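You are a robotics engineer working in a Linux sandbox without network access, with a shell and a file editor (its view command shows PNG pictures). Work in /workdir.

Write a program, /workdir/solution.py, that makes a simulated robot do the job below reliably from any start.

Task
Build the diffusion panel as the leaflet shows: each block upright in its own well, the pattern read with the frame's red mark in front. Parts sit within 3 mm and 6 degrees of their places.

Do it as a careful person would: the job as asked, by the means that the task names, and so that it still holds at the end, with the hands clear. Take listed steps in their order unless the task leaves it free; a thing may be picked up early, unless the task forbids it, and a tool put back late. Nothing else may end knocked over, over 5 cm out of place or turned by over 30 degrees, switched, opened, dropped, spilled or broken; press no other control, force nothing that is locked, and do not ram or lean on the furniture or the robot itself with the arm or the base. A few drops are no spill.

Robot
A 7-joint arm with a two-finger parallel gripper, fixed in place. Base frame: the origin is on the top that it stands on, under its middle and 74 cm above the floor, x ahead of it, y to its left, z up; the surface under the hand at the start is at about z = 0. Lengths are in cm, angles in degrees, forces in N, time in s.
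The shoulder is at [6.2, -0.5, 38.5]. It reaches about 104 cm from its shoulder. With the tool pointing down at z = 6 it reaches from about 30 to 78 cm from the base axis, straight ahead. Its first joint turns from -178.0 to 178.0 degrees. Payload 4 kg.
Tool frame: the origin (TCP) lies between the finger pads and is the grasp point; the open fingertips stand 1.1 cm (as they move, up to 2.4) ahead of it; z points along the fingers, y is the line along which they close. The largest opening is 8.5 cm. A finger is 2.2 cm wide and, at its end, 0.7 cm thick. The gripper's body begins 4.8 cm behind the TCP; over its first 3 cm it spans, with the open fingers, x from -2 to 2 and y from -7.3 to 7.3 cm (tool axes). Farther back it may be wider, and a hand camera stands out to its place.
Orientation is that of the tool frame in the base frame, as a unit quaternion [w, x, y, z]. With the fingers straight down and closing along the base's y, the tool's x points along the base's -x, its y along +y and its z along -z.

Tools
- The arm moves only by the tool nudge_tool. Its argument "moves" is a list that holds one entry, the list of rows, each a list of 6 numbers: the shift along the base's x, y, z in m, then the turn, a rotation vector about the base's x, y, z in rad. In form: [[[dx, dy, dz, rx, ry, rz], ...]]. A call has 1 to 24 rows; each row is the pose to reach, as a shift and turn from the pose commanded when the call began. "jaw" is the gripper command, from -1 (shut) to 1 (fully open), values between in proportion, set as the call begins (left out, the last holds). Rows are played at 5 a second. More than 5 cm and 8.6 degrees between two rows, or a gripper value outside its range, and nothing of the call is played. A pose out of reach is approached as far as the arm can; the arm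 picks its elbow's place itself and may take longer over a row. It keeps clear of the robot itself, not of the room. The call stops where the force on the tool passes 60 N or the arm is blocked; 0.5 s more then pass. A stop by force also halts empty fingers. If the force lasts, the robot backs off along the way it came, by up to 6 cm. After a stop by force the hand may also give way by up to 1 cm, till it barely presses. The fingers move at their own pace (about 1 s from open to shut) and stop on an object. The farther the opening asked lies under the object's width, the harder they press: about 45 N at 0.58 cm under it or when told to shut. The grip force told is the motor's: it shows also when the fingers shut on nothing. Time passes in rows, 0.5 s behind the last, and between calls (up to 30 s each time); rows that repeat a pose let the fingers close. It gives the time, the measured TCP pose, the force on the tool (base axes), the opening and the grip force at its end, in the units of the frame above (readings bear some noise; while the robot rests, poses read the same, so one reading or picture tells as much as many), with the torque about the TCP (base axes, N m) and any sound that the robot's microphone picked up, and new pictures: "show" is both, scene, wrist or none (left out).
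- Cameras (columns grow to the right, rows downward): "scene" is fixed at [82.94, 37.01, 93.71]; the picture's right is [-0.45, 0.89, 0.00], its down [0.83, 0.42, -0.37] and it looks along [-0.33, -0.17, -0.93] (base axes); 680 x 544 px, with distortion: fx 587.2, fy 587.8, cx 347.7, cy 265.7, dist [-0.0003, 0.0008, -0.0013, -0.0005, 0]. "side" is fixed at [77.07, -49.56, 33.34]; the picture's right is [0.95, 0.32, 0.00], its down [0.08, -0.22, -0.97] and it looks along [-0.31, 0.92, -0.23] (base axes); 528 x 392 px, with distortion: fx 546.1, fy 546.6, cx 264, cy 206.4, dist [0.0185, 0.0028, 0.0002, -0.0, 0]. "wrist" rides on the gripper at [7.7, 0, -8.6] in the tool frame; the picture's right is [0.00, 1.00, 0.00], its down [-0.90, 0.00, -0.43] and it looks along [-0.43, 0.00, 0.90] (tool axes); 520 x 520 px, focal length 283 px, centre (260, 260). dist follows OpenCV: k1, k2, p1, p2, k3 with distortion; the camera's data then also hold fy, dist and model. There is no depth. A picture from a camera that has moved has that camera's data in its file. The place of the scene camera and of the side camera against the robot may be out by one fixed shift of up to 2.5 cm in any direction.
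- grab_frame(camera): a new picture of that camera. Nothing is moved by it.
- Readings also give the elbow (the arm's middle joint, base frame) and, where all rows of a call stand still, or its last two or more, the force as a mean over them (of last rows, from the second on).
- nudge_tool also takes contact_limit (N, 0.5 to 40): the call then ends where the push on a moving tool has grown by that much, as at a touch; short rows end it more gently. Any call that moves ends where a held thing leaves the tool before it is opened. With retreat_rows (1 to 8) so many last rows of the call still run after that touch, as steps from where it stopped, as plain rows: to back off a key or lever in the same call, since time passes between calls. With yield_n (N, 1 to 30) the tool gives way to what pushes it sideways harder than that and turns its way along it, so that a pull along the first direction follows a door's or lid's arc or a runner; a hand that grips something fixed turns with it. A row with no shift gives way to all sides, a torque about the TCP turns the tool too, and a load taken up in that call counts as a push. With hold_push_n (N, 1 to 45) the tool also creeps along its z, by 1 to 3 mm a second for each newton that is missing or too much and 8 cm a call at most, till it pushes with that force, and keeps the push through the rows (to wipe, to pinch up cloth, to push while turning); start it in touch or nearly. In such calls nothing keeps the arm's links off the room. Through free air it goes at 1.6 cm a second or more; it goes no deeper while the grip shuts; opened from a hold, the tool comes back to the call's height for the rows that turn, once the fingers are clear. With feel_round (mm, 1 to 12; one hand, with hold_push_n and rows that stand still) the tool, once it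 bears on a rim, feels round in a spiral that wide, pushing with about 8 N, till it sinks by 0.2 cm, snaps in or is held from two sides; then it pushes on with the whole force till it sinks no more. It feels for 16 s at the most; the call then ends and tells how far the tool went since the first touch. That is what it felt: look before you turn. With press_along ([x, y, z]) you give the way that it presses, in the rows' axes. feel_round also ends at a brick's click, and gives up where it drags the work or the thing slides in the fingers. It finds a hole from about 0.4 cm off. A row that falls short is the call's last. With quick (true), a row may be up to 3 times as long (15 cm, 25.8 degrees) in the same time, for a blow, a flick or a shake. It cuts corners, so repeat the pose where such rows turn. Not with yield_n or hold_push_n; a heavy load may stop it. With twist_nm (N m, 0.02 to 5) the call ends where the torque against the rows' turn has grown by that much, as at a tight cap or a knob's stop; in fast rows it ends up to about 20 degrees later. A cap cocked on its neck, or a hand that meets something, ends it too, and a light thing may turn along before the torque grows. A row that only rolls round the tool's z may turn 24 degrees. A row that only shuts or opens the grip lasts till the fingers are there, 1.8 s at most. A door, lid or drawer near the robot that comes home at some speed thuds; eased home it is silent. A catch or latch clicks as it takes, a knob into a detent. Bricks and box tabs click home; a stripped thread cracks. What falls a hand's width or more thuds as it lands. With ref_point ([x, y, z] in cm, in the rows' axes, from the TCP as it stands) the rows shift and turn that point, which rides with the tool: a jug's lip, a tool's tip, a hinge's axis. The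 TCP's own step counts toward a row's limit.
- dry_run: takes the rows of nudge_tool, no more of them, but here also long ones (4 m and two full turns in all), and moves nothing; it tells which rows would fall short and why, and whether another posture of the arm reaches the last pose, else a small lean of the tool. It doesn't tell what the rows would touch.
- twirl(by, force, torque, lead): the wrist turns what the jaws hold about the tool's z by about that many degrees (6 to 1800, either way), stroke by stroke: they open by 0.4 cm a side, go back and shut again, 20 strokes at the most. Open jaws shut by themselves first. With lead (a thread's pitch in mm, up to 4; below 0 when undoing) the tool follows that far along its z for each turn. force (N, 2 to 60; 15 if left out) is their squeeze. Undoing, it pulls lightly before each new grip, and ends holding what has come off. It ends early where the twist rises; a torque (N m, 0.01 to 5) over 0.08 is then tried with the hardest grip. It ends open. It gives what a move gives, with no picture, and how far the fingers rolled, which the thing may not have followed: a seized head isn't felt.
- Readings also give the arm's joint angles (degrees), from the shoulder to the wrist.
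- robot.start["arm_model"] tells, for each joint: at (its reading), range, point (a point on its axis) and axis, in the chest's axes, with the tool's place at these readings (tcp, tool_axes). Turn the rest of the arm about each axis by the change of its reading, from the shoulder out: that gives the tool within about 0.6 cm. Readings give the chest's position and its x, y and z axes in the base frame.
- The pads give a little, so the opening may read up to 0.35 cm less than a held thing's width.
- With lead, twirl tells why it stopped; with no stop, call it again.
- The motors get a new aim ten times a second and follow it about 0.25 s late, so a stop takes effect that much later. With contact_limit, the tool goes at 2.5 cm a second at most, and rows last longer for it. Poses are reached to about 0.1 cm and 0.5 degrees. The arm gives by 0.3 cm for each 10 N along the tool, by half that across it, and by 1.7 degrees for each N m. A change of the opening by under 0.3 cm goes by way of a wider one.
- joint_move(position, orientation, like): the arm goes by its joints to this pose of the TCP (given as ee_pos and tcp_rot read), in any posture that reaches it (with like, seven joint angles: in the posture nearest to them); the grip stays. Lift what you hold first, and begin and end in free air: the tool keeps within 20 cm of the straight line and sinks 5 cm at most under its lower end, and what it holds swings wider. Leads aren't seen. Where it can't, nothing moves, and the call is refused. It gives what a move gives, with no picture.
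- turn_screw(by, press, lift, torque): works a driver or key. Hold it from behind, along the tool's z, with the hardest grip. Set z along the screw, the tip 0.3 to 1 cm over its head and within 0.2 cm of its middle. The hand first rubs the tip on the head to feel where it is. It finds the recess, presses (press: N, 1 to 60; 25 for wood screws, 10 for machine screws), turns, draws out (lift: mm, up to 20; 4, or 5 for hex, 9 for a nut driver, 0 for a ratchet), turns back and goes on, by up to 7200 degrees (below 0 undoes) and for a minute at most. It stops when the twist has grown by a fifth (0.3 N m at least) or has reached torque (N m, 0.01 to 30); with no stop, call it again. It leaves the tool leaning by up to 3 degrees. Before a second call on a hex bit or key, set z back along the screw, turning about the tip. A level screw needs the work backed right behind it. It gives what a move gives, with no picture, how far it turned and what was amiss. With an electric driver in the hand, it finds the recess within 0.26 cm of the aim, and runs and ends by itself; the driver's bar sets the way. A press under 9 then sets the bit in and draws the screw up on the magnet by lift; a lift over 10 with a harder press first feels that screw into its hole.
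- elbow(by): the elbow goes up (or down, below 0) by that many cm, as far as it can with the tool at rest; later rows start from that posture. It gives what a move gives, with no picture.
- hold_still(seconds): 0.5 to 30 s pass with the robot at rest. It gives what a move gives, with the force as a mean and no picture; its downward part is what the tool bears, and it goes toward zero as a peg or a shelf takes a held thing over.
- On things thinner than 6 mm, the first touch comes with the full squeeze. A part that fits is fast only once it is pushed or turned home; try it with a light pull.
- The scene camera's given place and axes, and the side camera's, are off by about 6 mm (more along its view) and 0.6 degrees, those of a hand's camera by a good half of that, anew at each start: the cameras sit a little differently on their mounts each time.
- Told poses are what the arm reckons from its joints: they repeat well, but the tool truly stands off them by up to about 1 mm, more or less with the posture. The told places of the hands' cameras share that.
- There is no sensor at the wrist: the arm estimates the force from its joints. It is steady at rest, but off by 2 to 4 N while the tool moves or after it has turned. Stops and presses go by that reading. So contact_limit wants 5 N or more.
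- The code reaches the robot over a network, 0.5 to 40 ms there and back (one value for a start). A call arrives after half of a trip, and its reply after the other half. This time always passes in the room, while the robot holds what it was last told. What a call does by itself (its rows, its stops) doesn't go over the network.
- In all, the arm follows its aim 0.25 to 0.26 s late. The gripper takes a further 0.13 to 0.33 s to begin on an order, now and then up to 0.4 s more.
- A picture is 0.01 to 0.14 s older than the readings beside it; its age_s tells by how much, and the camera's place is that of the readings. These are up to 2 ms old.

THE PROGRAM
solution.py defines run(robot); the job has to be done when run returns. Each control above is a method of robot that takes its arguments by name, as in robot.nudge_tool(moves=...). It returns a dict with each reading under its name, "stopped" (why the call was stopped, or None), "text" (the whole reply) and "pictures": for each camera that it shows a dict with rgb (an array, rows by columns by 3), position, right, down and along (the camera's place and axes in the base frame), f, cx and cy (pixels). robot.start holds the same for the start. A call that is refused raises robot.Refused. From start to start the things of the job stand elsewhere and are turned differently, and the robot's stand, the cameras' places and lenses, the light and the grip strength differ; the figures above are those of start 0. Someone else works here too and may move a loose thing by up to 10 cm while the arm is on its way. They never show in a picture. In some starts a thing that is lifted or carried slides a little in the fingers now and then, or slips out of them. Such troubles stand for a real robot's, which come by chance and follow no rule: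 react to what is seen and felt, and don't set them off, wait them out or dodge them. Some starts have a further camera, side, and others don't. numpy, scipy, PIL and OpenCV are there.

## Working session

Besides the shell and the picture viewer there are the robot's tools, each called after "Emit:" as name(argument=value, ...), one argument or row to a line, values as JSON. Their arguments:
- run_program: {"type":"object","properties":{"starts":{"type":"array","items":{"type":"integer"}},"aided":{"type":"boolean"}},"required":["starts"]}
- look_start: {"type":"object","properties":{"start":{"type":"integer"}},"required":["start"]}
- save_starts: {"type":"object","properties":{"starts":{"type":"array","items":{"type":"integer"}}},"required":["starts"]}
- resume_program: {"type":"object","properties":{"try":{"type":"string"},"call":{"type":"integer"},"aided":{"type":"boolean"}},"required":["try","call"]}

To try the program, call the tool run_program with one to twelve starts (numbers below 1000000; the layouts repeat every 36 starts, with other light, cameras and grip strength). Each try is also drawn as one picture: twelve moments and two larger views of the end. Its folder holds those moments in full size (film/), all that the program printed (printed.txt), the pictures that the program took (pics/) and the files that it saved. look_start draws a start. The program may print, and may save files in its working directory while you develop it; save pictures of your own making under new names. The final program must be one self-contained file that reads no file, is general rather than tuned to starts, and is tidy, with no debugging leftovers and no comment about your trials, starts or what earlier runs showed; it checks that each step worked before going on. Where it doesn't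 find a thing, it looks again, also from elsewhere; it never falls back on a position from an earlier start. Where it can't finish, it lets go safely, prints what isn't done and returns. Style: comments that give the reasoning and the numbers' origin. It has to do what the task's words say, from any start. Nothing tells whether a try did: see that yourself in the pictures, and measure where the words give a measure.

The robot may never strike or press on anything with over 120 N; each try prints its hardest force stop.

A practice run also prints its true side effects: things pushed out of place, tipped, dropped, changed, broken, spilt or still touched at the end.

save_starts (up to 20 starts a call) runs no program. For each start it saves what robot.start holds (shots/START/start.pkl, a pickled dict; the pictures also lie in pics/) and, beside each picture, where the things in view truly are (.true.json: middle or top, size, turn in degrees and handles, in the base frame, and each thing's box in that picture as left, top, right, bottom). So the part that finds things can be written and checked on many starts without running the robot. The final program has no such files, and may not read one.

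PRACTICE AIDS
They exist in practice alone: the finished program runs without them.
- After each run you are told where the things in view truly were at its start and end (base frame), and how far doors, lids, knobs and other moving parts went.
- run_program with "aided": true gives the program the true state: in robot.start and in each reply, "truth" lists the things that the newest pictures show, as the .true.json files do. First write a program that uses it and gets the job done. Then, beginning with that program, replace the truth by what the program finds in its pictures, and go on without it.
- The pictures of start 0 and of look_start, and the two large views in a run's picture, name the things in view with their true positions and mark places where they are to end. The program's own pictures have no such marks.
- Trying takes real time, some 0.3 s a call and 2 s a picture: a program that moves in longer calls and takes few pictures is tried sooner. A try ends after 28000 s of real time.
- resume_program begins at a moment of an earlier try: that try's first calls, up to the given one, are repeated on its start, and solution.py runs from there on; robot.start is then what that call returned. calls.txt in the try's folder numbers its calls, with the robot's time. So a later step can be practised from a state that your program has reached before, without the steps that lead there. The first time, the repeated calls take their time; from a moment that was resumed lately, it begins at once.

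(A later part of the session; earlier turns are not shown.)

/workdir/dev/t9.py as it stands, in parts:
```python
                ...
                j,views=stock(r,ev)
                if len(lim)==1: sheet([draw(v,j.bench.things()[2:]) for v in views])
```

```bash
cd /workdir && sed -i 's/sheet(\[draw(v,j.bench.things()\[2:\]) for v in views\])/sheet([draw(v,j.bench.obstacles()) for v in views[:6]]); print(j.bench.frame.centre,j.bench.mat.centre,j.bench.mat.half,r.truth(ev[0])[0])/' dev/t9.py; python3 dev/t9.py 010_start9:446 | tail -1; sed -n '/^\[437/,/^\[446/p' runs/010_start9/log.txt | cut -c1-200
```

```text
[47.33 27.01  2.17] [50.25 27.04 -0.08] [39.5 16.   1. ] {'name': 'panel frame', 'centre': [46.8, 27.0, 2.2], 'size': [23.3, 19.2, 2.5], 'yaw': 90.0, 'tilt': 0, 'foot_top_z': [0.9, 3.4]}
[437 t=854.4] PRINT Looking again, as the block won't go into its well.
[443 t=865.8] take_stock done missing [0, 0, 0, 0] placed 5 strays ['B[44.6  31.06  6.91] lean 1', 'B[40.65 22.89  6.87] lean 2', 'O[48.78 22.87  5.99] lean 1', 'O[48.8  35.24  5.94] lean 1', 'O[44.74
[444 t=884.1] PRINT Looking again, as the frame isn't where it was.
[453 t=899.6] take_stock done missing [0, 0, 1, 0] placed 15 strays ['C[27.83 24.9  12.26] lean 55']
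[460 t=930.7] take_stock done missing [1, 0, 1, 0] placed 15 strays []
[461 t=946.8] measure_load done [-0.02  0.    4.18] lean 0.0 foot 4.43 [-1.48  1.91] frame [46.77 27.04  2.17]
[462 t=948.5] measure_load done [-0.02  0.    4.18] lean 0.0 foot 1.92 [-1.46  1.9 ] frame [46.76 27.03  2.17]
[466 t=953.8] pick B[42.81 46.04  5.42] lean 0 cost 0.5 tilt 0 head -0 open 5.2 [0.   0.   4.12] (2, 2)
[470 t=960.8] pick done [ 0.05 -0.    4.08] 3.59
[472 t=966.1] measure_load done [0.05 0.01 4.15] lean 0.4 foot 13.35 [-0.03  0.05] frame [46.75 27.05  2.17]
[473 t=967.1] insert (2, 2)
[473 t=967.1] line_up (2, 2)
[474 t=971.8] measure_load done [ 0.05 -0.    4.15] lean 0.1 foot 3.74 [-0.01 -0.04] frame [46.77 27.04  2.17]
[475 t=974.4] STOP stopped in row 10: the force on the tool changed by as much as was asked; the commanded pose now lies on the row's line, as far along as the tool got [-1.8, -0.8, 1.0] [48.88, 27.15
[476 t=975.3] measure_load done [ 0.05 -0.    4.16] lean 0.1 foot 2.88 [ 0.06 -0.03] frame [46.76 27.01  2.17]
[477 t=976.5] line_up (2, 2)
[478 t=977.4] measure_load done [ 0.05 -0.    4.15] lean 0.1 foot 3.74 [ 0.04 -0.02] frame [46.78 27.02  2.17]
[479 t=980.1] STOP stopped in row 10: the force on the tool changed by as much as was asked; the commanded pose now lies on the row's line, as far along as the tool got [0.2, 2.2, 0.1] [48.82, 27.07, 
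[480 t=981.0] measure_load done [ 0.05 -0.    4.16] lean 0.3 foot 2.8 [-0.02 -0.01] frame [46.75 27.02  2.17]
[482 t=983.9] pick B[45.18 59.05  5.42] lean 0 cost 2.2 tilt 15 head 4 open 5.2 [-0.89  0.    4.24] (3, 4)
[486 t=993.3] pick done [-0.89  0.    4.23] 3.59
[488 t=998.2] measure_load done [-0.92  0.    4.36] lean 0.3 foot 11.32 [0.05 0.1 ] frame [46.86 27.    2.17]
[489 t=999.2] insert (3, 4)
[489 t=999.2] line_up (3, 4)
[490 t=1003.1] measure_load done [-0.92  0.01  4.34] lean 0.3 foot 3.77 [0.   0.17] frame [46.95 27.02  2.17]
[491 t=1005.2] STOP stopped in row 7: the force on the tool changed by as much as was asked; the commanded pose now lies on the row's line, as far along as the tool got [-2.6, -1.2, 0.5] [52.94, 35.23
[492 t=1006.1] measure_load done [-0.92  0.02  4.34] lean 0.4 foot 3.32 [ 0.01 -0.03] frame [46.94 27.    2.17]
[493 t=1007.2] line_up (3, 4)
[494 t=1008.1] measure_load done [-0.92  0.01  4.34] lean 0.3 foot 3.74 [-0.02 -0.01] frame [46.95 27.02  2.17]
[495 t=1010.2] STOP stopped in row 8: the force on the tool changed by as much as was asked; the commanded pose now lies on the row's line, as far along as the tool got [0.0, 0.5, 1.2] [53.02, 35.32, 
[496 t=1011.1] measure_load done [-0.92  0.02  4.34] lean 0.3 foot 3.31 [ 0.1 -0.1] frame [46.97 27.02  2.17]
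[497 t=1012.1] line_up (3, 4)
[498 t=1013.0] measure_load done [-0.92  0.02  4.34] lean 0.4 foot 3.79 [ 0.06 -0.08] frame [46.97 27.01  2.17]
[499 t=1015.2] STOP stopped in row 8: the force on the tool changed by as much as was asked; the commanded pose now lies on the row's line, as far along as the tool got [0.5, -0.7, 0.9] [52.9, 35.24, 
[500 t=1016.1] measure_load done [-0.92  0.02  4.34] lean 0.3 foot 3.3 [ 0.04 -0.  ] frame [46.97 27.01  2.17]
[501 t=1017.1] line_up (3, 4)
[502 t=1018.0] measure_load done [-0.92  0.01  4.34] lean 0.1 foot 3.69 [-0.06  0.  ] frame [46.96 27.02  2.17]
[503 t=1020.1] STOP stopped in row 7: the force on the tool changed by as much as was asked; the commanded pose now lies on the row's line, as far along as the tool got [0.4, -0.5, 2.3] [53.03, 35.19,
[504 t=1021.0] measure_load done [-0.92  0.02  4.34] lean 0.1 foot 3.31 [-0.05 -0.13] frame [46.97 27.    2.17]
[505 t=1022.0] line_up (3, 4)
[506 t=1023.0] measure_load done [-0.92  0.02  4.34] lean 0.1 foot 3.74 [ 0.03 -0.05] frame [46.96 27.03  2.17]
[507 t=1025.1] STOP stopped in row 8: the force on the tool changed by as much as was asked; the commanded pose now lies on the row's line, as far along as the tool got [-1.7, 1.5, 1.8] [52.81, 35.31,
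[508 t=1026.0] measure_load done [-0.92  0.02  4.34] lean 0.1 foot 3.31 [0.04 0.08] frame [46.97 27.01  2.17]
[509 t=1027.1] line_up (3, 4)
[510 t=1028.0] measure_load done [-0.89  0.02  4.32] lean 0.3 foot 3.76 [-0.05  0.07] frame [46.97 27.    2.17]
[511 t=1030.3] STOP stopped in row 9: the force on the tool changed by as much as was asked; the commanded pose now lies on the row's line, as far along as the tool got [0.6, 0.4, -0.4] [52.8, 35.28, 
[512 t=1031.2] measure_load done [-0.89  0.02  4.32] lean 0.4 foot 3.23 [-0.   0.1] frame [46.98 27.    2.17]
[513 t=1032.5] line_up (3, 4)
[514 t=1033.4] measure_load done [-0.89  0.02  4.32] lean 0.2 foot 3.73 [-0.03 -0.02] frame [46.99 27.01  2.17]
[515 t=1035.6] STOP stopped in row 8: the force on the tool changed by as much as was asked; the commanded pose now lies on the row's line, as far along as the tool got [-0.8, -1.2, -0.8] [52.89, 35.3
[516 t=1036.5] measure_load done [-0.89  0.02  4.32] lean 0.3 foot 3.33 [ 0.06 -0.02] frame [46.95 27.02  2.17]
[517 t=1037.5] PRINT Looking again, as the block won't go into its well.
[523 t=1048.8] take_stock done missing [0, 0, 1, 0] placed 14 strays ['C[32.57 16.4   9.13] lean 69', 'B[29.32 26.13  4.03] lean 88', 'C[30.38  2.27  2.44] lean 74']
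[530 t=1074.6] take_stock done missing [0, 0, 1, 1] placed 13 strays ['C[52.96 18.96  4.02] lean 6', 'C[29.81  2.13  1.38] lean 76']
[531 t=1104.4] measure_load done [-0.89  0.01  4.33] lean 0.2 foot 13.4 [ 0.01 -0.15] frame [46.79 27.02  2.17]
[532 t=1105.3] insert (2, 2)
[532 t=1105.3] line_up (2, 2)
[533 t=1107.2] STOP stopped in row 7: the force on the tool changed by as much as was asked; the commanded pose now lies on the row's line, as far along as the tool got [-2.4, 1.2, 0.0] [48.93, 26.77,
[534 t=1108.1] measure_load done [-0.89  0.01  4.32] lean 0.1 foot 11.35 [-0.02 -0.07] frame [46.78 27.02  2.17]
[534 t=1108.1] PRINT Looking again, as something is in the way over the well.
[543 t=1124.2] take_stock done missing [1, 0, 1, 1] placed 13 strays ['T[53.14 22.61  4.75] lean 8', 'C[29.22  1.32  1.17] lean 77']
[550 t=1159.8] take_stock done missing [1, 0, 1, 1] placed 13 strays ['T[53.1  23.04  4.96] lean 7', 'C[29.22  1.32  1.17] lean 77']
[551 t=1188.6] measure_load done [-0.89  0.01  4.33] lean 0.1 foot 4.44 [-1.52  1.89] frame [46.77 27.03  2.17]
[552 t=1190.4] measure_load done [-0.89  0.01  4.33] lean 0.1 foot 1.93 [-1.51  1.9 ] frame [46.78 27.03  2.17]
[556 t=1195.7] pick T[53.1  23.04  4.96] lean 7 cost 3.5 tilt 12 head 1 open 5.2 [ 0.51 -0.    3.41] T[53.25  7.04  3.42] lean 0
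[560 t=1202.8] STOP stopped in row 3: the force on the tool changed by as much as was asked; the commanded pose now lies on the row's line, as far along as the tool got [-1.8, -1.6, 2.0] [53.56, 23.07
[560 t=1202.8] PRINT Looking again, as the way down wasn't free (stopped in row 3: the force on the tool changed by as much as was asked; the commanded pose now lies on the row's line, as far along as
[566 t=1213.3] take_stock done missing [1, 0, 1, 1] placed 14 strays ['C[29.22  1.32  1.17] lean 77']
[573 t=1248.0] take_stock done missing [2, 0, 1, 1] placed 14 strays []
[573 t=1248.0] pick B[42.74 46.09  5.42] lean 0 cost 0.5 tilt 0 head -0 open 5.2 [0.   0.   4.12] (2, 2)
[577 t=1282.9] pick done [-0.01  0.    4.13] 3.59
[579 t=1288.3] measure_load done [-0.01  0.02  4.18] lean 0.1 foot 13.37 [-0.04  0.04] frame [46.77 27.03  2.17]
[580 t=1289.4] insert (2, 2)
[580 t=1289.4] line_up (2, 2)
[581 t=1291.1] STOP stopped in row 6: the force on the tool changed by as much as was asked; the commanded pose now lies on the row's line, as far along as the tool got [-0.3, 0.8, 0.9] [48.91, 27.04,
[582 t=1292.0] measure_load done [-0.01  0.02  4.18] lean 0.1 foot 11.38 [-0.01 -0.03] frame [46.79 27.02  2.17]
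[582 t=1292.0] PRINT Looking again, as something is in the way over the well.
[590 t=1306.5] take_stock done missing [0, 0, 1, 1] placed 14 strays ['C[29.93 24.83 13.36] lean 88', 'C[26.61  2.92  9.8 ] lean 44']
[597 t=1334.1] take_stock done missing [1, 0, 1, 1] placed 14 strays ['C[26.63  2.75  9.29] lean 62']
[598 t=1360.6] measure_load done [-0.01  0.02  4.21] lean 0.1 foot 13.39 [-0.01 -0.03] frame [46.77 27.04  2.17]
[599 t=1361.6] insert (2, 2)
[599 t=1361.6] line_up (2, 2)
[600 t=1363.5] STOP stopped in row 7: the force on the tool changed by as much as was asked; the commanded pose now lies on the row's line, as far along as the tool got [-0.3, -0.9, 1.3] [48.98, 27.04
[601 t=1364.4] measure_load done [-0.01  0.01  4.21] lean 0.1 foot 11.36 [-0.04 -0.04] frame [46.76 27.02  2.17]
[601 t=1364.4] PRINT Looking again, as something is in the way over the well.
[609 t=1378.9] take_stock done missing [1, 0, 1, 1] placed 14 strays ['C[26.45  2.56  9.14] lean 38']
[616 t=1410.5] take_stock done missing [1, 0, 1, 1] placed 14 strays ['C[26.81  2.74  9.12] lean 40']
[617 t=1439.2] measure_load done [-0.01 -0.    4.22] lean 0.1 foot 4.4 [-1.45  1.98] frame [46.78 27.01  2.17]
[618 t=1441.1] measure_load done [-0.01 -0.    4.22] lean 0.1 foot 1.92 [-1.54  1.89] frame [46.79 27.03  2.17]
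[622 t=1446.4] pick B[42.86 46.03  5.42] lean 0 cost 1.3 tilt 0 head 0 open 5.2 [0.   0.   5.22] (2, 0)
[626 t=1458.3] pick done [ 0.   -0.    5.18] 3.59
[628 t=1463.5] measure_load done [0.   0.   5.27] lean 0.1 foot 11.31 [ 0.04 -0.  ] frame [46.79 27.04  2.17]
[629 t=1464.5] insert (2, 0)
[629 t=1464.5] line_up (2, 0)
[630 t=1468.4] measure_load done [ 0.   -0.    5.31] lean 0.0 foot 3.72 [ 0.03 -0.01] frame [46.79 27.01  2.17]
[631 t=1470.7] STOP stopped in row 8: the force on the tool changed by as much as was asked; the commanded pose now lies on the row's line, as far along as the tool got [-2.0, 1.4, -1.6] [48.85, 18.89
[632 t=1471.6] measure_load done [ 0.   -0.    5.31] lean 0.3 foot 3.16 [0.02 0.03] frame [46.79 27.05  2.17]
[633 t=1472.8] line_up (2, 0)
[634 t=1473.7] measure_load done [ 0.   -0.    5.32] lean 0.0 foot 3.79 [-0.04 -0.01] frame [46.79 27.01  2.17]
[635 t=1475.9] STOP stopped in row 8: the force on the tool changed by as much as was asked; the commanded pose now lies on the row's line, as far along as the tool got [0.0, -1.8, 1.2] [48.96, 18.92,
[636 t=1476.8] measure_load done [ 0.   -0.    5.31] lean 0.3 foot 3.28 [ 0.08 -0.1 ] frame [46.79 27.04  2.17]
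[637 t=1477.8] line_up (2, 0)
[638 t=1478.7] measure_load done [ 0.   -0.    5.31] lean 0.2 foot 3.76 [ 0.03 -0.05] frame [46.8  27.01  2.17]
[639 t=1481.0] STOP stopped in row 8: the force on the tool changed by as much as was asked; the commanded pose now lies on the row's line, as far along as the tool got [-0.2, 1.3, 1.3] [48.82, 18.85,
[640 t=1482.0] measure_load done [ 0.   -0.    5.31] lean 0.2 foot 3.15 [0.01 0.05] frame [46.76 27.02  2.17]
[641 t=1483.2] line_up (2, 0)
[642 t=1484.1] measure_load done [ 0.   -0.    5.32] lean 0.2 foot 3.77 [0.   0.04] frame [46.76 27.03  2.17]
[643 t=1486.2] STOP stopped in row 7: the force on the tool changed by as much as was asked; the commanded pose now lies on the row's line, as far along as the tool got [-0.2, 0.2, 2.5] [49.02, 18.88,
[644 t=1487.1] measure_load done [ 0.   -0.    5.31] lean 0.2 foot 3.29 [ 0.05 -0.15] frame [46.79 27.02  2.17]
[645 t=1488.1] line_up (2, 0)
[646 t=1489.0] measure_load done [ 0.   -0.    5.31] lean 0.3 foot 3.76 [-0.11 -0.08] frame [46.82 27.03  2.17]
[647 t=1491.6] measure_load done [ 0.   -0.    5.31] lean 0.3 foot 2.41 [-0.01  0.06] frame [46.78 27.03  2.17]
[654 t=1503.9] take_stock done missing [0, 0, 0, 1] placed 15 strays ['C[24.79 40.14 15.1 ] lean 48', 'C[26.81  2.74  9.12] lean 40', 'O[26.45 19.14  5.63] lean 79']
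[661 t=1528.6] take_stock done missing [0, 0, 0, 1] placed 15 strays ['C[24.87 40.34 15.31] lean 50', 'C[26.68  2.75  9.31] lean 44', 'O[26.2  18.93  4.96] lean 78']
[661 t=1528.6] pick B[52.17 59.09  5.42] lean 0 cost 3.0 tilt 15 head -1 open 5.2 [-1.03 -0.    5.34] (2, 2)
[665 t=1568.2] pick done [-1.03  0.    5.32] 3.59
[667 t=1574.1] measure_load done [-1.03  0.03  5.37] lean 0.2 foot 13.33 [0.   0.04] frame [46.75 27.    2.17]
[668 t=1575.1] insert (2, 2)
[668 t=1575.1] line_up (2, 2)
[669 t=1577.0] STOP stopped in row 7: the force on the tool changed by as much as was asked; the commanded pose now lies on the row's line, as far along as the tool got [-2.1, -1.1, 0.9] [48.92, 27.48
[670 t=1577.9] measure_load done [-1.03  0.02  5.37] lean 0.2 foot 11.37 [-0.06  0.03] frame [46.76 27.03  2.17]
[670 t=1577.9] PRINT Looking again, as something is in the way over the well.
[679 t=1594.3] take_stock done missing [0, 0, 0, 1] placed 15 strays ['C[24.87 40.34 15.31] lean 50', 'C[26.57  2.71  9.24] lean 34', 'O[26.2  18.93  4.96] lean 78']
[686 t=1619.9] take_stock done missing [1, 0, 0, 1] placed 15 strays ['C[26.75  2.67  9.01] lean 30', 'O[52.82 26.63  8.23] lean 12']
[687 t=1652.7] measure_load done [-1.03  0.01  5.38] lean 0.2 foot 14.43 [0.04 0.03] frame [46.79 27.01  2.17]
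[688 t=1653.7] insert (2, 2)
[688 t=1653.7] line_up (2, 2)
[689 t=1655.8] STOP stopped in row 8: the force on the tool changed by as much as was asked; the commanded pose now lies on the row's line, as far along as the tool got [-0.7, -1.7, 0.9] [48.51, 27.06
[690 t=1656.7] measure_load done [-1.03  0.01  5.37] lean 0.2 foot 11.38 [ 0.02 -0.07] frame [46.78 27.01  2.17]
[690 t=1656.7] PRINT Looking again, as something is in the way over the well.
[699 t=1671.4] take_stock done missing [0, 0, 1, 1] placed 15 strays ['C[25.67 26.58  9.71] lean 89', 'C[26.77  2.74  8.98] lean 28']
[706 t=1708.4] take_stock done missing [0, 0, 1, 1] placed 14 strays ['C[25.8  26.67  9.94] lean 83', 'C[26.63  2.67  8.97] lean 59', 'T[44.29 27.21  4.84] lean 13']
[707 t=1733.0] measure_load done [-1.03  0.01  5.4 ] lean 0.2 foot 4.4 [-1.49  1.94] frame [46.79 27.04  2.17]
[708 t=1734.9] measure_load done [-1.03  0.01  5.4 ] lean 0.3 foot 1.94 [-1.49  1.93] frame [46.77 27.03  2.17]
[710 t=1737.5] STOP stopped in row 5: the force on the tool changed by as much as was asked; the commanded pose now lies on the row's line, as far along as the tool got [-1.3, 0.9, 1.7] [42.41, 46.06,
[712 t=1740.1] pick B[44.71 31.13  6.92] lean 0 cost 0.0 tilt 0 head 0 open 5.2 [0.   0.   4.12] B[44.25  7.04  5.42] lean 0
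[716 t=1777.9] pick done [0.03 0.   4.13] 3.59
[718 t=1783.4] measure_load done [-0.07 -0.    4.21] lean 0.1 foot 4.35 [0.57 0.54] frame [46.77 27.    2.17]
[719 t=1785.3] measure_load done [-0.07 -0.    4.21] lean 0.1 foot 1.87 [0.5  0.47] frame [46.75 27.    2.17]
< truncated lines 141-148 >
...5 27.01  2.17]
[744 t=1894.0] PRINT Looking again, as the frame isn't where it was.
[752 t=1908.3] take_stock done missing [2, 1, 1, 1] placed 13 strays []
[760 t=1942.6] take_stock done missing [1, 1, 1, 1] placed 13 strays ['C[40.31 26.99  3.84] lean 77']
[762 t=1976.6] measure_load done [-0.   -0.01  4.2 ] lean 0.3 foot 11.4 [ 0.03 -0.01] frame [46.71 27.01  2.17]
[763 t=1977.6] insert (1, 3)
[763 t=1977.6] line_up (1, 3)
[764 t=1981.5] measure_load done [-0.   -0.01  4.2 ] lean 0.3 foot 3.74 [0.01 0.03] frame [46.72 27.    2.17]
[765 t=1984.2] measure_load done [-0.   -0.01  4.2 ] lean 0.1 foot 2.38 [-0.01 -0.  ] frame [46.71 26.98  2.17]
[767 t=1987.2] pick O[40.55 31.08  5.92] lean 0 cost 3.1 tilt 0 head 0 open 5.2 [0.   0.   4.72] O[42.75 46.04  4.42] lean 0
[772 t=2005.0] pick done [-0.02  0.    4.74] 3.59
[774 t=2010.1] measure_load done [-0.05 -0.    4.84] lean 1.6 foot 4.25 [-1.45  2.04] frame [46.78 27.02  2.17]
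[775 t=2012.0] measure_load done [-0.05  0.01  4.84] lean 0.1 foot 1.87 [-1.54  1.95] frame [46.77 27.05  2.17]
[784 t=2027.2] take_stock done missing [2, 1, 1, 1] placed 13 strays []
[791 t=2056.8] take_stock done missing [2, 1, 1, 1] placed 13 strays []
[791 t=2056.8] pick O[42.87 46.12  4.42] lean 0 cost 0.5 tilt 0 head -0 open 5.2 [0.   0.   3.12] (3, 2)
[795 t=2097.1] pick done [-0.02 -0.    3.1 ] 3.59
[797 t=2102.6] measure_load done [-0.02 -0.01  3.15] lean 0.2 foot 11.37 [ 0.02 -0.03] frame [46.78 27.04  2.17]
[798 t=2103.6] insert (3, 2)
[798 t=2103.6] line_up (3, 2)
[799 t=2105.4] STOP stopped in row 6: the force on the tool changed by as much as was asked; the commanded pose now lies on the row's line, as far along as the tool got [-0.7, -1.4, 1.8] [53.01, 27.12
[800 t=2106.3] measure_load done [-0.02 -0.02  3.15] lean 0.2 foot 9.37 [ 0.06 -0.02] frame [46.76 27.02  2.17]
[800 t=2106.3] PRINT Looking again, as something is in the way over the well.
[806 t=2118.8] take_stock done missing [1, 1, 1, 1] placed 13 strays ['C[30.84 12.41  4.43] lean 65']
[813 t=2161.5] take_stock done missing [0, 1, 1, 1] placed 13 strays ['C[23.7  77.67 13.06] lean 51']
[814 t=2195.6] measure_load done [-0.02 -0.01  3.16] lean 0.2 foot 11.4 [-0.04 -0.01] frame [46.77 27.04  2.17]
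[815 t=2196.6] insert (3, 2)
[815 t=2196.6] line_up (3, 2)
[816 t=2198.3] STOP stopped in row 6: the force on the tool changed by as much as was asked; the commanded pose now lies on the row's line, as far along as the tool got [1.2, -2.0, 1.9] [52.97, 27.13,
[817 t=2199.2] measure_load done [-0.02 -0.    3.16] lean 0.2 foot 9.38 [ 0.07 -0.01] frame [46.78 27.02  2.17]
[817 t=2199.2] PRINT Looking again, as something is in the way over the well.
[823 t=2211.6] take_stock done missing [0, 1, 1, 1] placed 12 strays ['C[23.7  77.67 13.06] lean 51', 'C[40.06 27.08  3.61] lean 86', 'C[30.21 11.61  2.29] lean 87']
[830 t=2248.4] take_stock done missing [0, 1, 1, 1] placed 12 strays ['C[24.66 31.78 14.91] lean 48', 'C[23.59 77.9  12.88] lean 78', 'C[40.38 27.05  3.64] lean 88']
[831 t=2275.2] measure_load done [-0.02  0.    3.17] lean 0.1 foot 4.38 [-1.75  0.59] frame [46.78 27.02  2.17]
[832 t=2277.0] measure_load done [-0.02  0.01  3.17] lean 0.1 foot 1.96 [-1.76  0.51] frame [46.78 27.02  2.17]
[836 t=2282.5] pick C[24.66 31.78 14.91] lean 48 cost 7.0 tilt 44 head 84 open 5.2 [-0.25  0.    2.44] C[42.75 46.04  2.42] lean 0
[837 t=2287.7] PRINT Looking again, as the cream block isn't where it was.
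[844 t=2302.8] take_stock done missing [1, 1, 1, 1] placed 12 strays ['C[23.59 77.9  12.88] lean 78', 'C[40.38 27.05  3.64] lean 88']
[851 t=2318.4] take_stock done missing [2, 1, 1, 1] placed 13 strays []
[851 t=2318.4] pick O[44.31 -3.45  4.42] lean 0 cost 1.3 tilt 0 head -0 open 5.2 [0.   0.   4.22] (3, 2)
[855 t=2355.7] pick done [-0.02 -0.    4.19] 3.59
[857 t=2361.2] measure_load done [-0.02  0.    4.22] lean 0.1 foot 11.4 [0.03 0.32] frame [47.11 27.02  2.17]
[858 t=2362.3] insert (3, 2)
[858 t=2362.3] line_up (3, 2)
[859 t=2364.2] STOP stopped in row 7: the force on the tool changed by as much as was asked; the commanded pose now lies on the row's line, as far along as the tool got [0.8, -0.4, 0.6] [53.37, 27.04,
[860 t=2365.1] measure_load done [-0.02  0.01  4.19] lean 0.1 foot 9.44 [-0.01  0.01] frame [47.17 27.01  2.17]
[860 t=2365.1] PRINT Looking again, as something is in the way over the well.
[866 t=2376.0] take_stock done missing [0, 1, 0, 1] placed 13 strays ['O[51.16 26.94  7.69] lean 88', 'C[29.3  26.2   6.14] lean 68', 'C[29.25 12.52  2.87] lean 51']
[873 t=2411.6] take_stock done missing [1, 1, 1, 1] placed 13 strays ['C[30.19 12.51  2.87] lean 47']
[875 t=2448.0] measure_load done [-0.02  0.01  4.2 ] lean 0.1 foot 11.42 [ 0.04 -0.02] frame [46.72 27.01  2.17]
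[876 t=2449.1] insert (3, 2)
[876 t=2449.1] line_up (3, 2)
[877 t=2450.9] STOP stopped in row 6: the force on the tool changed by as much as was asked; the commanded pose now lies on the row's line, as far along as the tool got [-2.9, -0.4, 1.1] [52.88, 27.06
[878 t=2451.8] measure_load done [-0.19 -0.    4.23] lean 3.9 foot 9.24 [ 0.02 -0.14] frame [46.74 27.    2.17]
[878 t=2451.8] PRINT Looking again, as something is in the way over the well.
[885 t=2467.3] take_stock done missing [0, 1, 1, 1] placed 12 strays ['C[34.92 24.42 15.88] lean 9', 'C[40.16 27.1   3.66] lean 90', 'C[30.91 12.72  3.59] lean 36']
[892 t=2505.7] take_stock done missing [2, 1, 0, 1] placed 12 strays ['O[52.87 26.98  6.58] lean 7', 'C[40.39 27.11  3.67] lean 89']
[893 t=2538.4] measure_load done [-0.09  0.01  4.33] lean 4.7 foot 4.2 [-1.51  1.82] frame [46.79 27.03  2.17]
[894 t=2540.2] measure_load done [-0.09  0.01  4.33] lean 0.2 foot 1.94 [-1.55  1.95] frame [46.81 27.04  2.17]
[898 t=2545.4] pick O[52.87 26.98  6.58] lean 7 cost 2.4 tilt 7 head -0 open 5.2 [-0.    0.    4.22] O[53.25  7.04  4.42] lean 0
[903 t=2554.0] pick done [-0.02 -0.    4.22] 3.59
[905 t=2559.3] measure_load done [-0.02 -0.04  4.85] lean 0.1 foot 4.28 [ 0.56 -0.15] frame [46.83 27.02  2.17]
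[906 t=2561.1] measure_load done [-0.1  -0.02  4.94] lean 0.5 foot 1.84 [ 0.48 -0.23] frame [46.82 27.01  2.17]
[915 t=2575.5] take_stock done missing [3, 1, 0, 0] placed 12 strays ['B[26.75 18.56  6.73] lean 80']
[922 t=2607.2] take_stock done missing [3, 1, 0, 0] placed 12 strays ['B[25.88 18.37  6.92] lean 81']
[922 t=2607.2] pick O[42.78 46.01  4.42] lean 0 cost 2.0 tilt 0 head -0 open 5.2 [0.   0.   3.12] (3, 2)
[926 t=2642.4] pick done [ 0.03 -0.    3.14] 3.59
[928 t=2647.9] measure_load done [0.03 0.   3.19] lean 0.2 foot 11.4 [ 0.01 -0.03] frame [46.79 27.    2.17]
[929 t=2649.0] insert (3, 2)
[929 t=2649.0] line_up (3, 2)
[930 t=2652.0] STOP stopped in row 12: the force on the tool changed by as much as was asked; the commanded pose now lies on the row's line, as far along as the tool got [1.6, -0.7, 1.9] [53.06, 27.07
[931 t=2652.9] measure_load done [ 0.03 -0.    3.19] lean 0.2 foot 6.48 [-0.02 -0.09] frame [46.78 27.02  2.17]
[931 t=2652.9] PRINT Looking again, as something is in the way over the well.
[937 t=2665.7] take_stock done missing [3, 1, 0, 0] placed 11 strays ['B[37.84 22.73  9.39] lean 87', 'B[25.88 18.37  6.92] lean 81']
[944 t=2696.7] take_stock done missing [3, 1, 0, 1] placed 11 strays ['B[25.88 18.37  6.92] lean 81']
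[945 t=2730.4] measure_load done [ 0.03 -0.02  3.21] lean 0.1 foot 11.42 [-0.04  0.01] frame [46.76 27.    2.17]
[946 t=2731.5] insert (3, 2)
[946 t=2731.5] line_up (3, 2)
[947 t=2734.7] STOP stopped in row 13: the force on the tool changed by as much as was asked; the commanded pose now lies on the row's line, as far along as the tool got [-0.3, 0.7, 1.5] [53.1, 27.02,
[948 t=2735.6] PRINT Looking again, as the frame isn't where it was.
[954 t=2748.9] take_stock done missing [3, 1, 0, 1] placed 11 strays ['B[25.88 18.37  6.92] lean 81']
[961 t=2787.1] take_stock done missing [3, 1, 0, 1] placed 11 strays ['B[25.88 18.37  6.92] lean 81']
[962 t=2820.0] measure_load done [0.03 0.02 3.25] lean 0.1 foot 4.36 [-1.57  1.99] frame [46.79 27.05  2.17]
[963 t=2821.8] measure_load done [0.03 0.02 3.26] lean 0.1 foot 1.89 [-1.48  1.98] frame [46.79 27.04  2.17]
[967 t=2827.4] pick O[42.84 46.07  4.42] lean 0 cost 2.8 tilt 0 head -1 open 5.2 [0.   0.   4.22] (3, 2)
[971 t=2842.2] pick done [-0.05 -0.    4.19] 3.59
[973 t=2846.8] measure_load done [-0.05  0.01  4.37] lean 0.0 foot 11.23 [-0.    0.33] frame [47.14 27.01  2.17]
[974 t=2847.9] insert (3, 2)
[974 t=2847.9] line_up (3, 2)
[975 t=2851.6] measure_load done [-0.05  0.01  4.37] lean 0.0 foot 3.76 [-0.    0.18] frame [47.26 27.03  2.17]
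[976 t=2853.8] STOP stopped in row 8: the force on the tool changed by as much as was asked; the commanded pose now lies on the row's line, as far along as the tool got [-1.9, -1.6, 0.5] [53.51, 27.07
[977 t=2854.8] PRINT Looking again, as the frame isn't where it was.
[985 t=2869.4] take_stock done missing [3, 1, 0, 1] placed 11 strays ['B[25.88 18.37  6.92] lean 81']
[992 t=2907.6] take_stock done missing [3, 1, 0, 0] placed 11 strays ['B[41.73 25.38 13.37] lean 47', 'B[26.06 18.26  6.09] lean 78']
[993 t=2941.3] measure_load done [-0.05  0.01  4.39] lean 0.1 foot 11.45 [-0.02  0.32] frame [47.11 27.01  2.17]
[994 t=2942.3] insert (3, 2)
[994 t=2942.3] line_up (3, 2)
[995 t=2946.2] PRINT Looking again, as the frame isn't where it was.
[1004 t=2962.4] take_stock done missing [3, 1, 0, 1] placed 11 strays ['B[26.06 18.26  6.09] lean 78']
[1011 t=3001.5] take_stock done missing [3, 1, 0, 1] placed 11 strays ['B[26.06 18.26  6.09] lean 78']
[1012 t=3034.0] measure_load done [-0.05  0.    4.43] lean 0.1 foot 4.39 [-1.75  0.54] frame [46.76 27.02  2.17]
[1013 t=3035.9] measure_load done [-0.05  0.    4.45] lean 0.1 foot 1.88 [-1.78  0.5 ] frame [46.76 27.02  2.17]
[1017 t=3041.3] pick O[53.27  7.17  4.42] lean 0 cost 3.1 tilt 0 head -0 open 5.2 [0.   0.   4.72] (0, 3)
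[1021 t=3057.1] pick done [ 0.01 -0.    4.67] 3.59
[1023 t=3062.2] measure_load done [-0.06  0.02  4.8 ] lean 0.8 foot 13.28 [-0.05  0.08] frame [46.74 27.05  2.17]
[1024 t=3063.2] insert (0, 3)
[1024 t=3063.2] line_up (0, 3)
[1025 t=3067.9] PRINT Looking again, as the frame isn't where it was.
[1035 t=3084.9] take_stock done missing [3, 1, 0, 1] placed 11 strays ['B[26.06 18.26  6.09] lean 78']
[1042 t=3128.5] take_stock done missing [3, 1, 0, 1] placed 11 strays ['B[26.06 18.26  6.09] lean 78']
[1044 t=3163.7] measure_load done [-0.06  0.    4.84] lean 0.4 foot 13.33 [0.01 0.01] frame [46.74 27.01  2.17]
[1045 t=3164.8] insert (0, 3)
[1045 t=3164.8] line_up (0, 3)
[1046 t=3169.5] measure_load done [-0.06  0.01  4.79] lean 0.2 foot 3.83 [-0.01  0.03] frame [46.74 26.98  2.17]
[1047 t=3172.2] PRINT Looking again, as the frame isn't where it was.
[1058 t=3193.5] take_stock done missing [3, 1, 0, 1] placed 11 strays ['B[26.06 18.26  6.09] lean 78']
[1065 t=3238.7] take_stock done missing [3, 1, 0, 1] placed 11 strays ['B[26.06 18.26  6.09] lean 78']
[1066 t=3271.4] measure_load done [-0.06  0.01  4.86] lean 0.1 foot 4.41 [-1.52  1.93] frame [46.79 27.04  2.17]
[1067 t=3273.3] measure_load done [-0.06  0.02  4.86] lean 0.1 foot 1.91 [-1.5   1.91] frame [46.76 27.04  2.17]
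[1071 t=3278.7] pick O[42.83 46.07  4.42] lean 0 cost 3.3 tilt 15 head -0 open 5.2 [-0.63  0.    3.27] (3, 2)
[1075 t=3292.5] pick done [-0.66 -0.    3.3 ] 3.59
[1077 t=3298.6] measure_load done [-0.66  0.01  3.33] lean 0.2 foot 11.42 [0.02 0.05] frame [46.74 27.01  2.17]
[1078 t=3299.7] insert (3, 2)
[1078 t=3299.7] line_up (3, 2)
[1079 t=3302.7] STOP stopped in row 13: the force on the tool changed by as much as was asked; the commanded pose now lies on the row's line, as far along as the tool got [2.7, 0.5, 0.7] [52.95, 27.27
[1080 t=3303.7] measure_load done [-0.66  0.    3.33] lean 0.2 foot 6.38 [-0.03  0.03] frame [46.77 27.04  2.17]
[1080 t=3303.7] PRINT Looking again, as something is in the way over the well.
[1086 t=3316.9] take_stock done missing [3, 1, 0, 1] placed 11 strays ['B[26.06 18.26  6.09] lean 78']
[1093 t=3356.9] take_stock done missing [3, 1, 0, 1] placed 11 strays ['B[26.06 18.26  6.09] lean 78']
[1094 t=3391.1] measure_load done [-0.66 -0.02  3.34] lean 0.3 foot 11.36 [0.03 0.03] frame [46.79 27.02  2.17]
[1095 t=3392.2] insert (3, 2)
[1095 t=3392.2] line_up (3, 2)
[1096 t=3395.3] STOP stopped in row 13: the force on the tool changed by as much as was asked; the commanded pose now lies on the row's line, as far along as the tool got [1.9, 1.1, 2.2] [53.1, 26.81,
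[1097 t=3396.2] measure_load done [-0.66 -0.01  3.34] lean 0.4 foot 6.33 [-0.02 -0.02] frame [46.78 27.    2.17]
[1097 t=3396.2] PRINT Looking again, as something is in the way over the well.
[1103 t=3409.5] take_stock done missing [1, 0, 0, 1] placed 11 strays ['C[31.72 24.92 10.89] lean 12', 'B[26.06 18.26  6.09] lean 78', 'C[32.01 13.82  6.04] lean 34', 'T[40.26 18.39  4.48] lean 10']
[1110 t=3447.9] take_stock done missing [3, 1, 0, 1] placed 11 strays ['B[26.06 18.26  6.09] lean 78']
[1111 t=3480.8] measure_load done [-0.66  0.01  3.36] lean 0.2 foot 4.38 [-1.52  1.95] frame [46.78 27.04  2.17]
[1112 t=3482.7] measure_load done [-0.66  0.01  3.37] lean 0.2 foot 1.88 [-1.52  1.93] frame [46.76 27.02  2.17]
[1116 t=3488.3] pick O[42.79 46.05  4.42] lean 0 cost 3.3 tilt 15 head -1 open 5.2 [ 0.63 -0.    3.27] (3, 2)
[1120 t=3502.4] pick done [0.63 0.   3.26] 3.59
[1122 t=3508.3] PRINT Looking again, as the frame isn't where it was.
[1128 t=3521.4] take_stock done missing [1, 1, 0, 1] placed 11 strays ['C[30.07  6.04 12.47] lean 31', 'C[30.06 25.3  11.61] lean 89', 'B[26.06 18.26  6.09] lean 78']
[1135 t=3564.7] take_stock done missing [3, 1, 0, 1] placed 11 strays ['B[26.06 18.26  6.09] lean 78']
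[1136 t=3598.6] PRINT Looking again, as the frame isn't where it was.
[1142 t=3612.0] take_stock done missing [3, 1, 0, 1] placed 11 strays ['B[26.06 18.26  6.09] lean 78']
[1149 t=3646.7] take_stock done missing [3, 1, 0, 1] placed 11 strays ['B[26.06 18.26  6.09] lean 78']
[1150 t=3679.5] measure_load done [ 0.63 -0.    3.36] lean 0.1 foot 4.37 [-1.73 -0.31] frame [46.75 27.    2.17]
[1151 t=3681.5] measure_load done [0.63 0.   3.36] lean 0.1 foot 1.96 [-1.75 -0.39] frame [46.72 26.99  2.17]
[1155 t=3687.0] pick O[53.35 -3.46  4.42] lean 0 cost 3.4 tilt 15 head 0 open 5.2 [-0.77  0.    4.37] (0, 3)
[1159 t=3700.4] pick done [-0.75  0.    4.38] 3.59
[1161 t=3706.5] measure_load done [-0.75 -0.    4.41] lean 0.1 foot 13.41 [-0.04 -0.02] frame [46.76 27.01  2.17]
[1162 t=3707.5] insert (0, 3)
[1162 t=3707.5] line_up (0, 3)
[1163 t=3712.3] PRINT Looking again, as the frame isn't where it was.
[1164 t=3714.1] STOP stopped in row 6: the force on the tool changed by as much as was asked; the commanded pose now lies on the row's line, as far along as the tool got [-0.3, -0.1, 0.5] [40.23, 31.0
[1166 t=3717.9] PRINT Not done: no block in the wells [(0, 1), (0, 2), (0, 3), (1, 1), (1, 2), (2, 2), (2, 3), (3, 2), (3, 4)] (row from the back, column from the left).
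```

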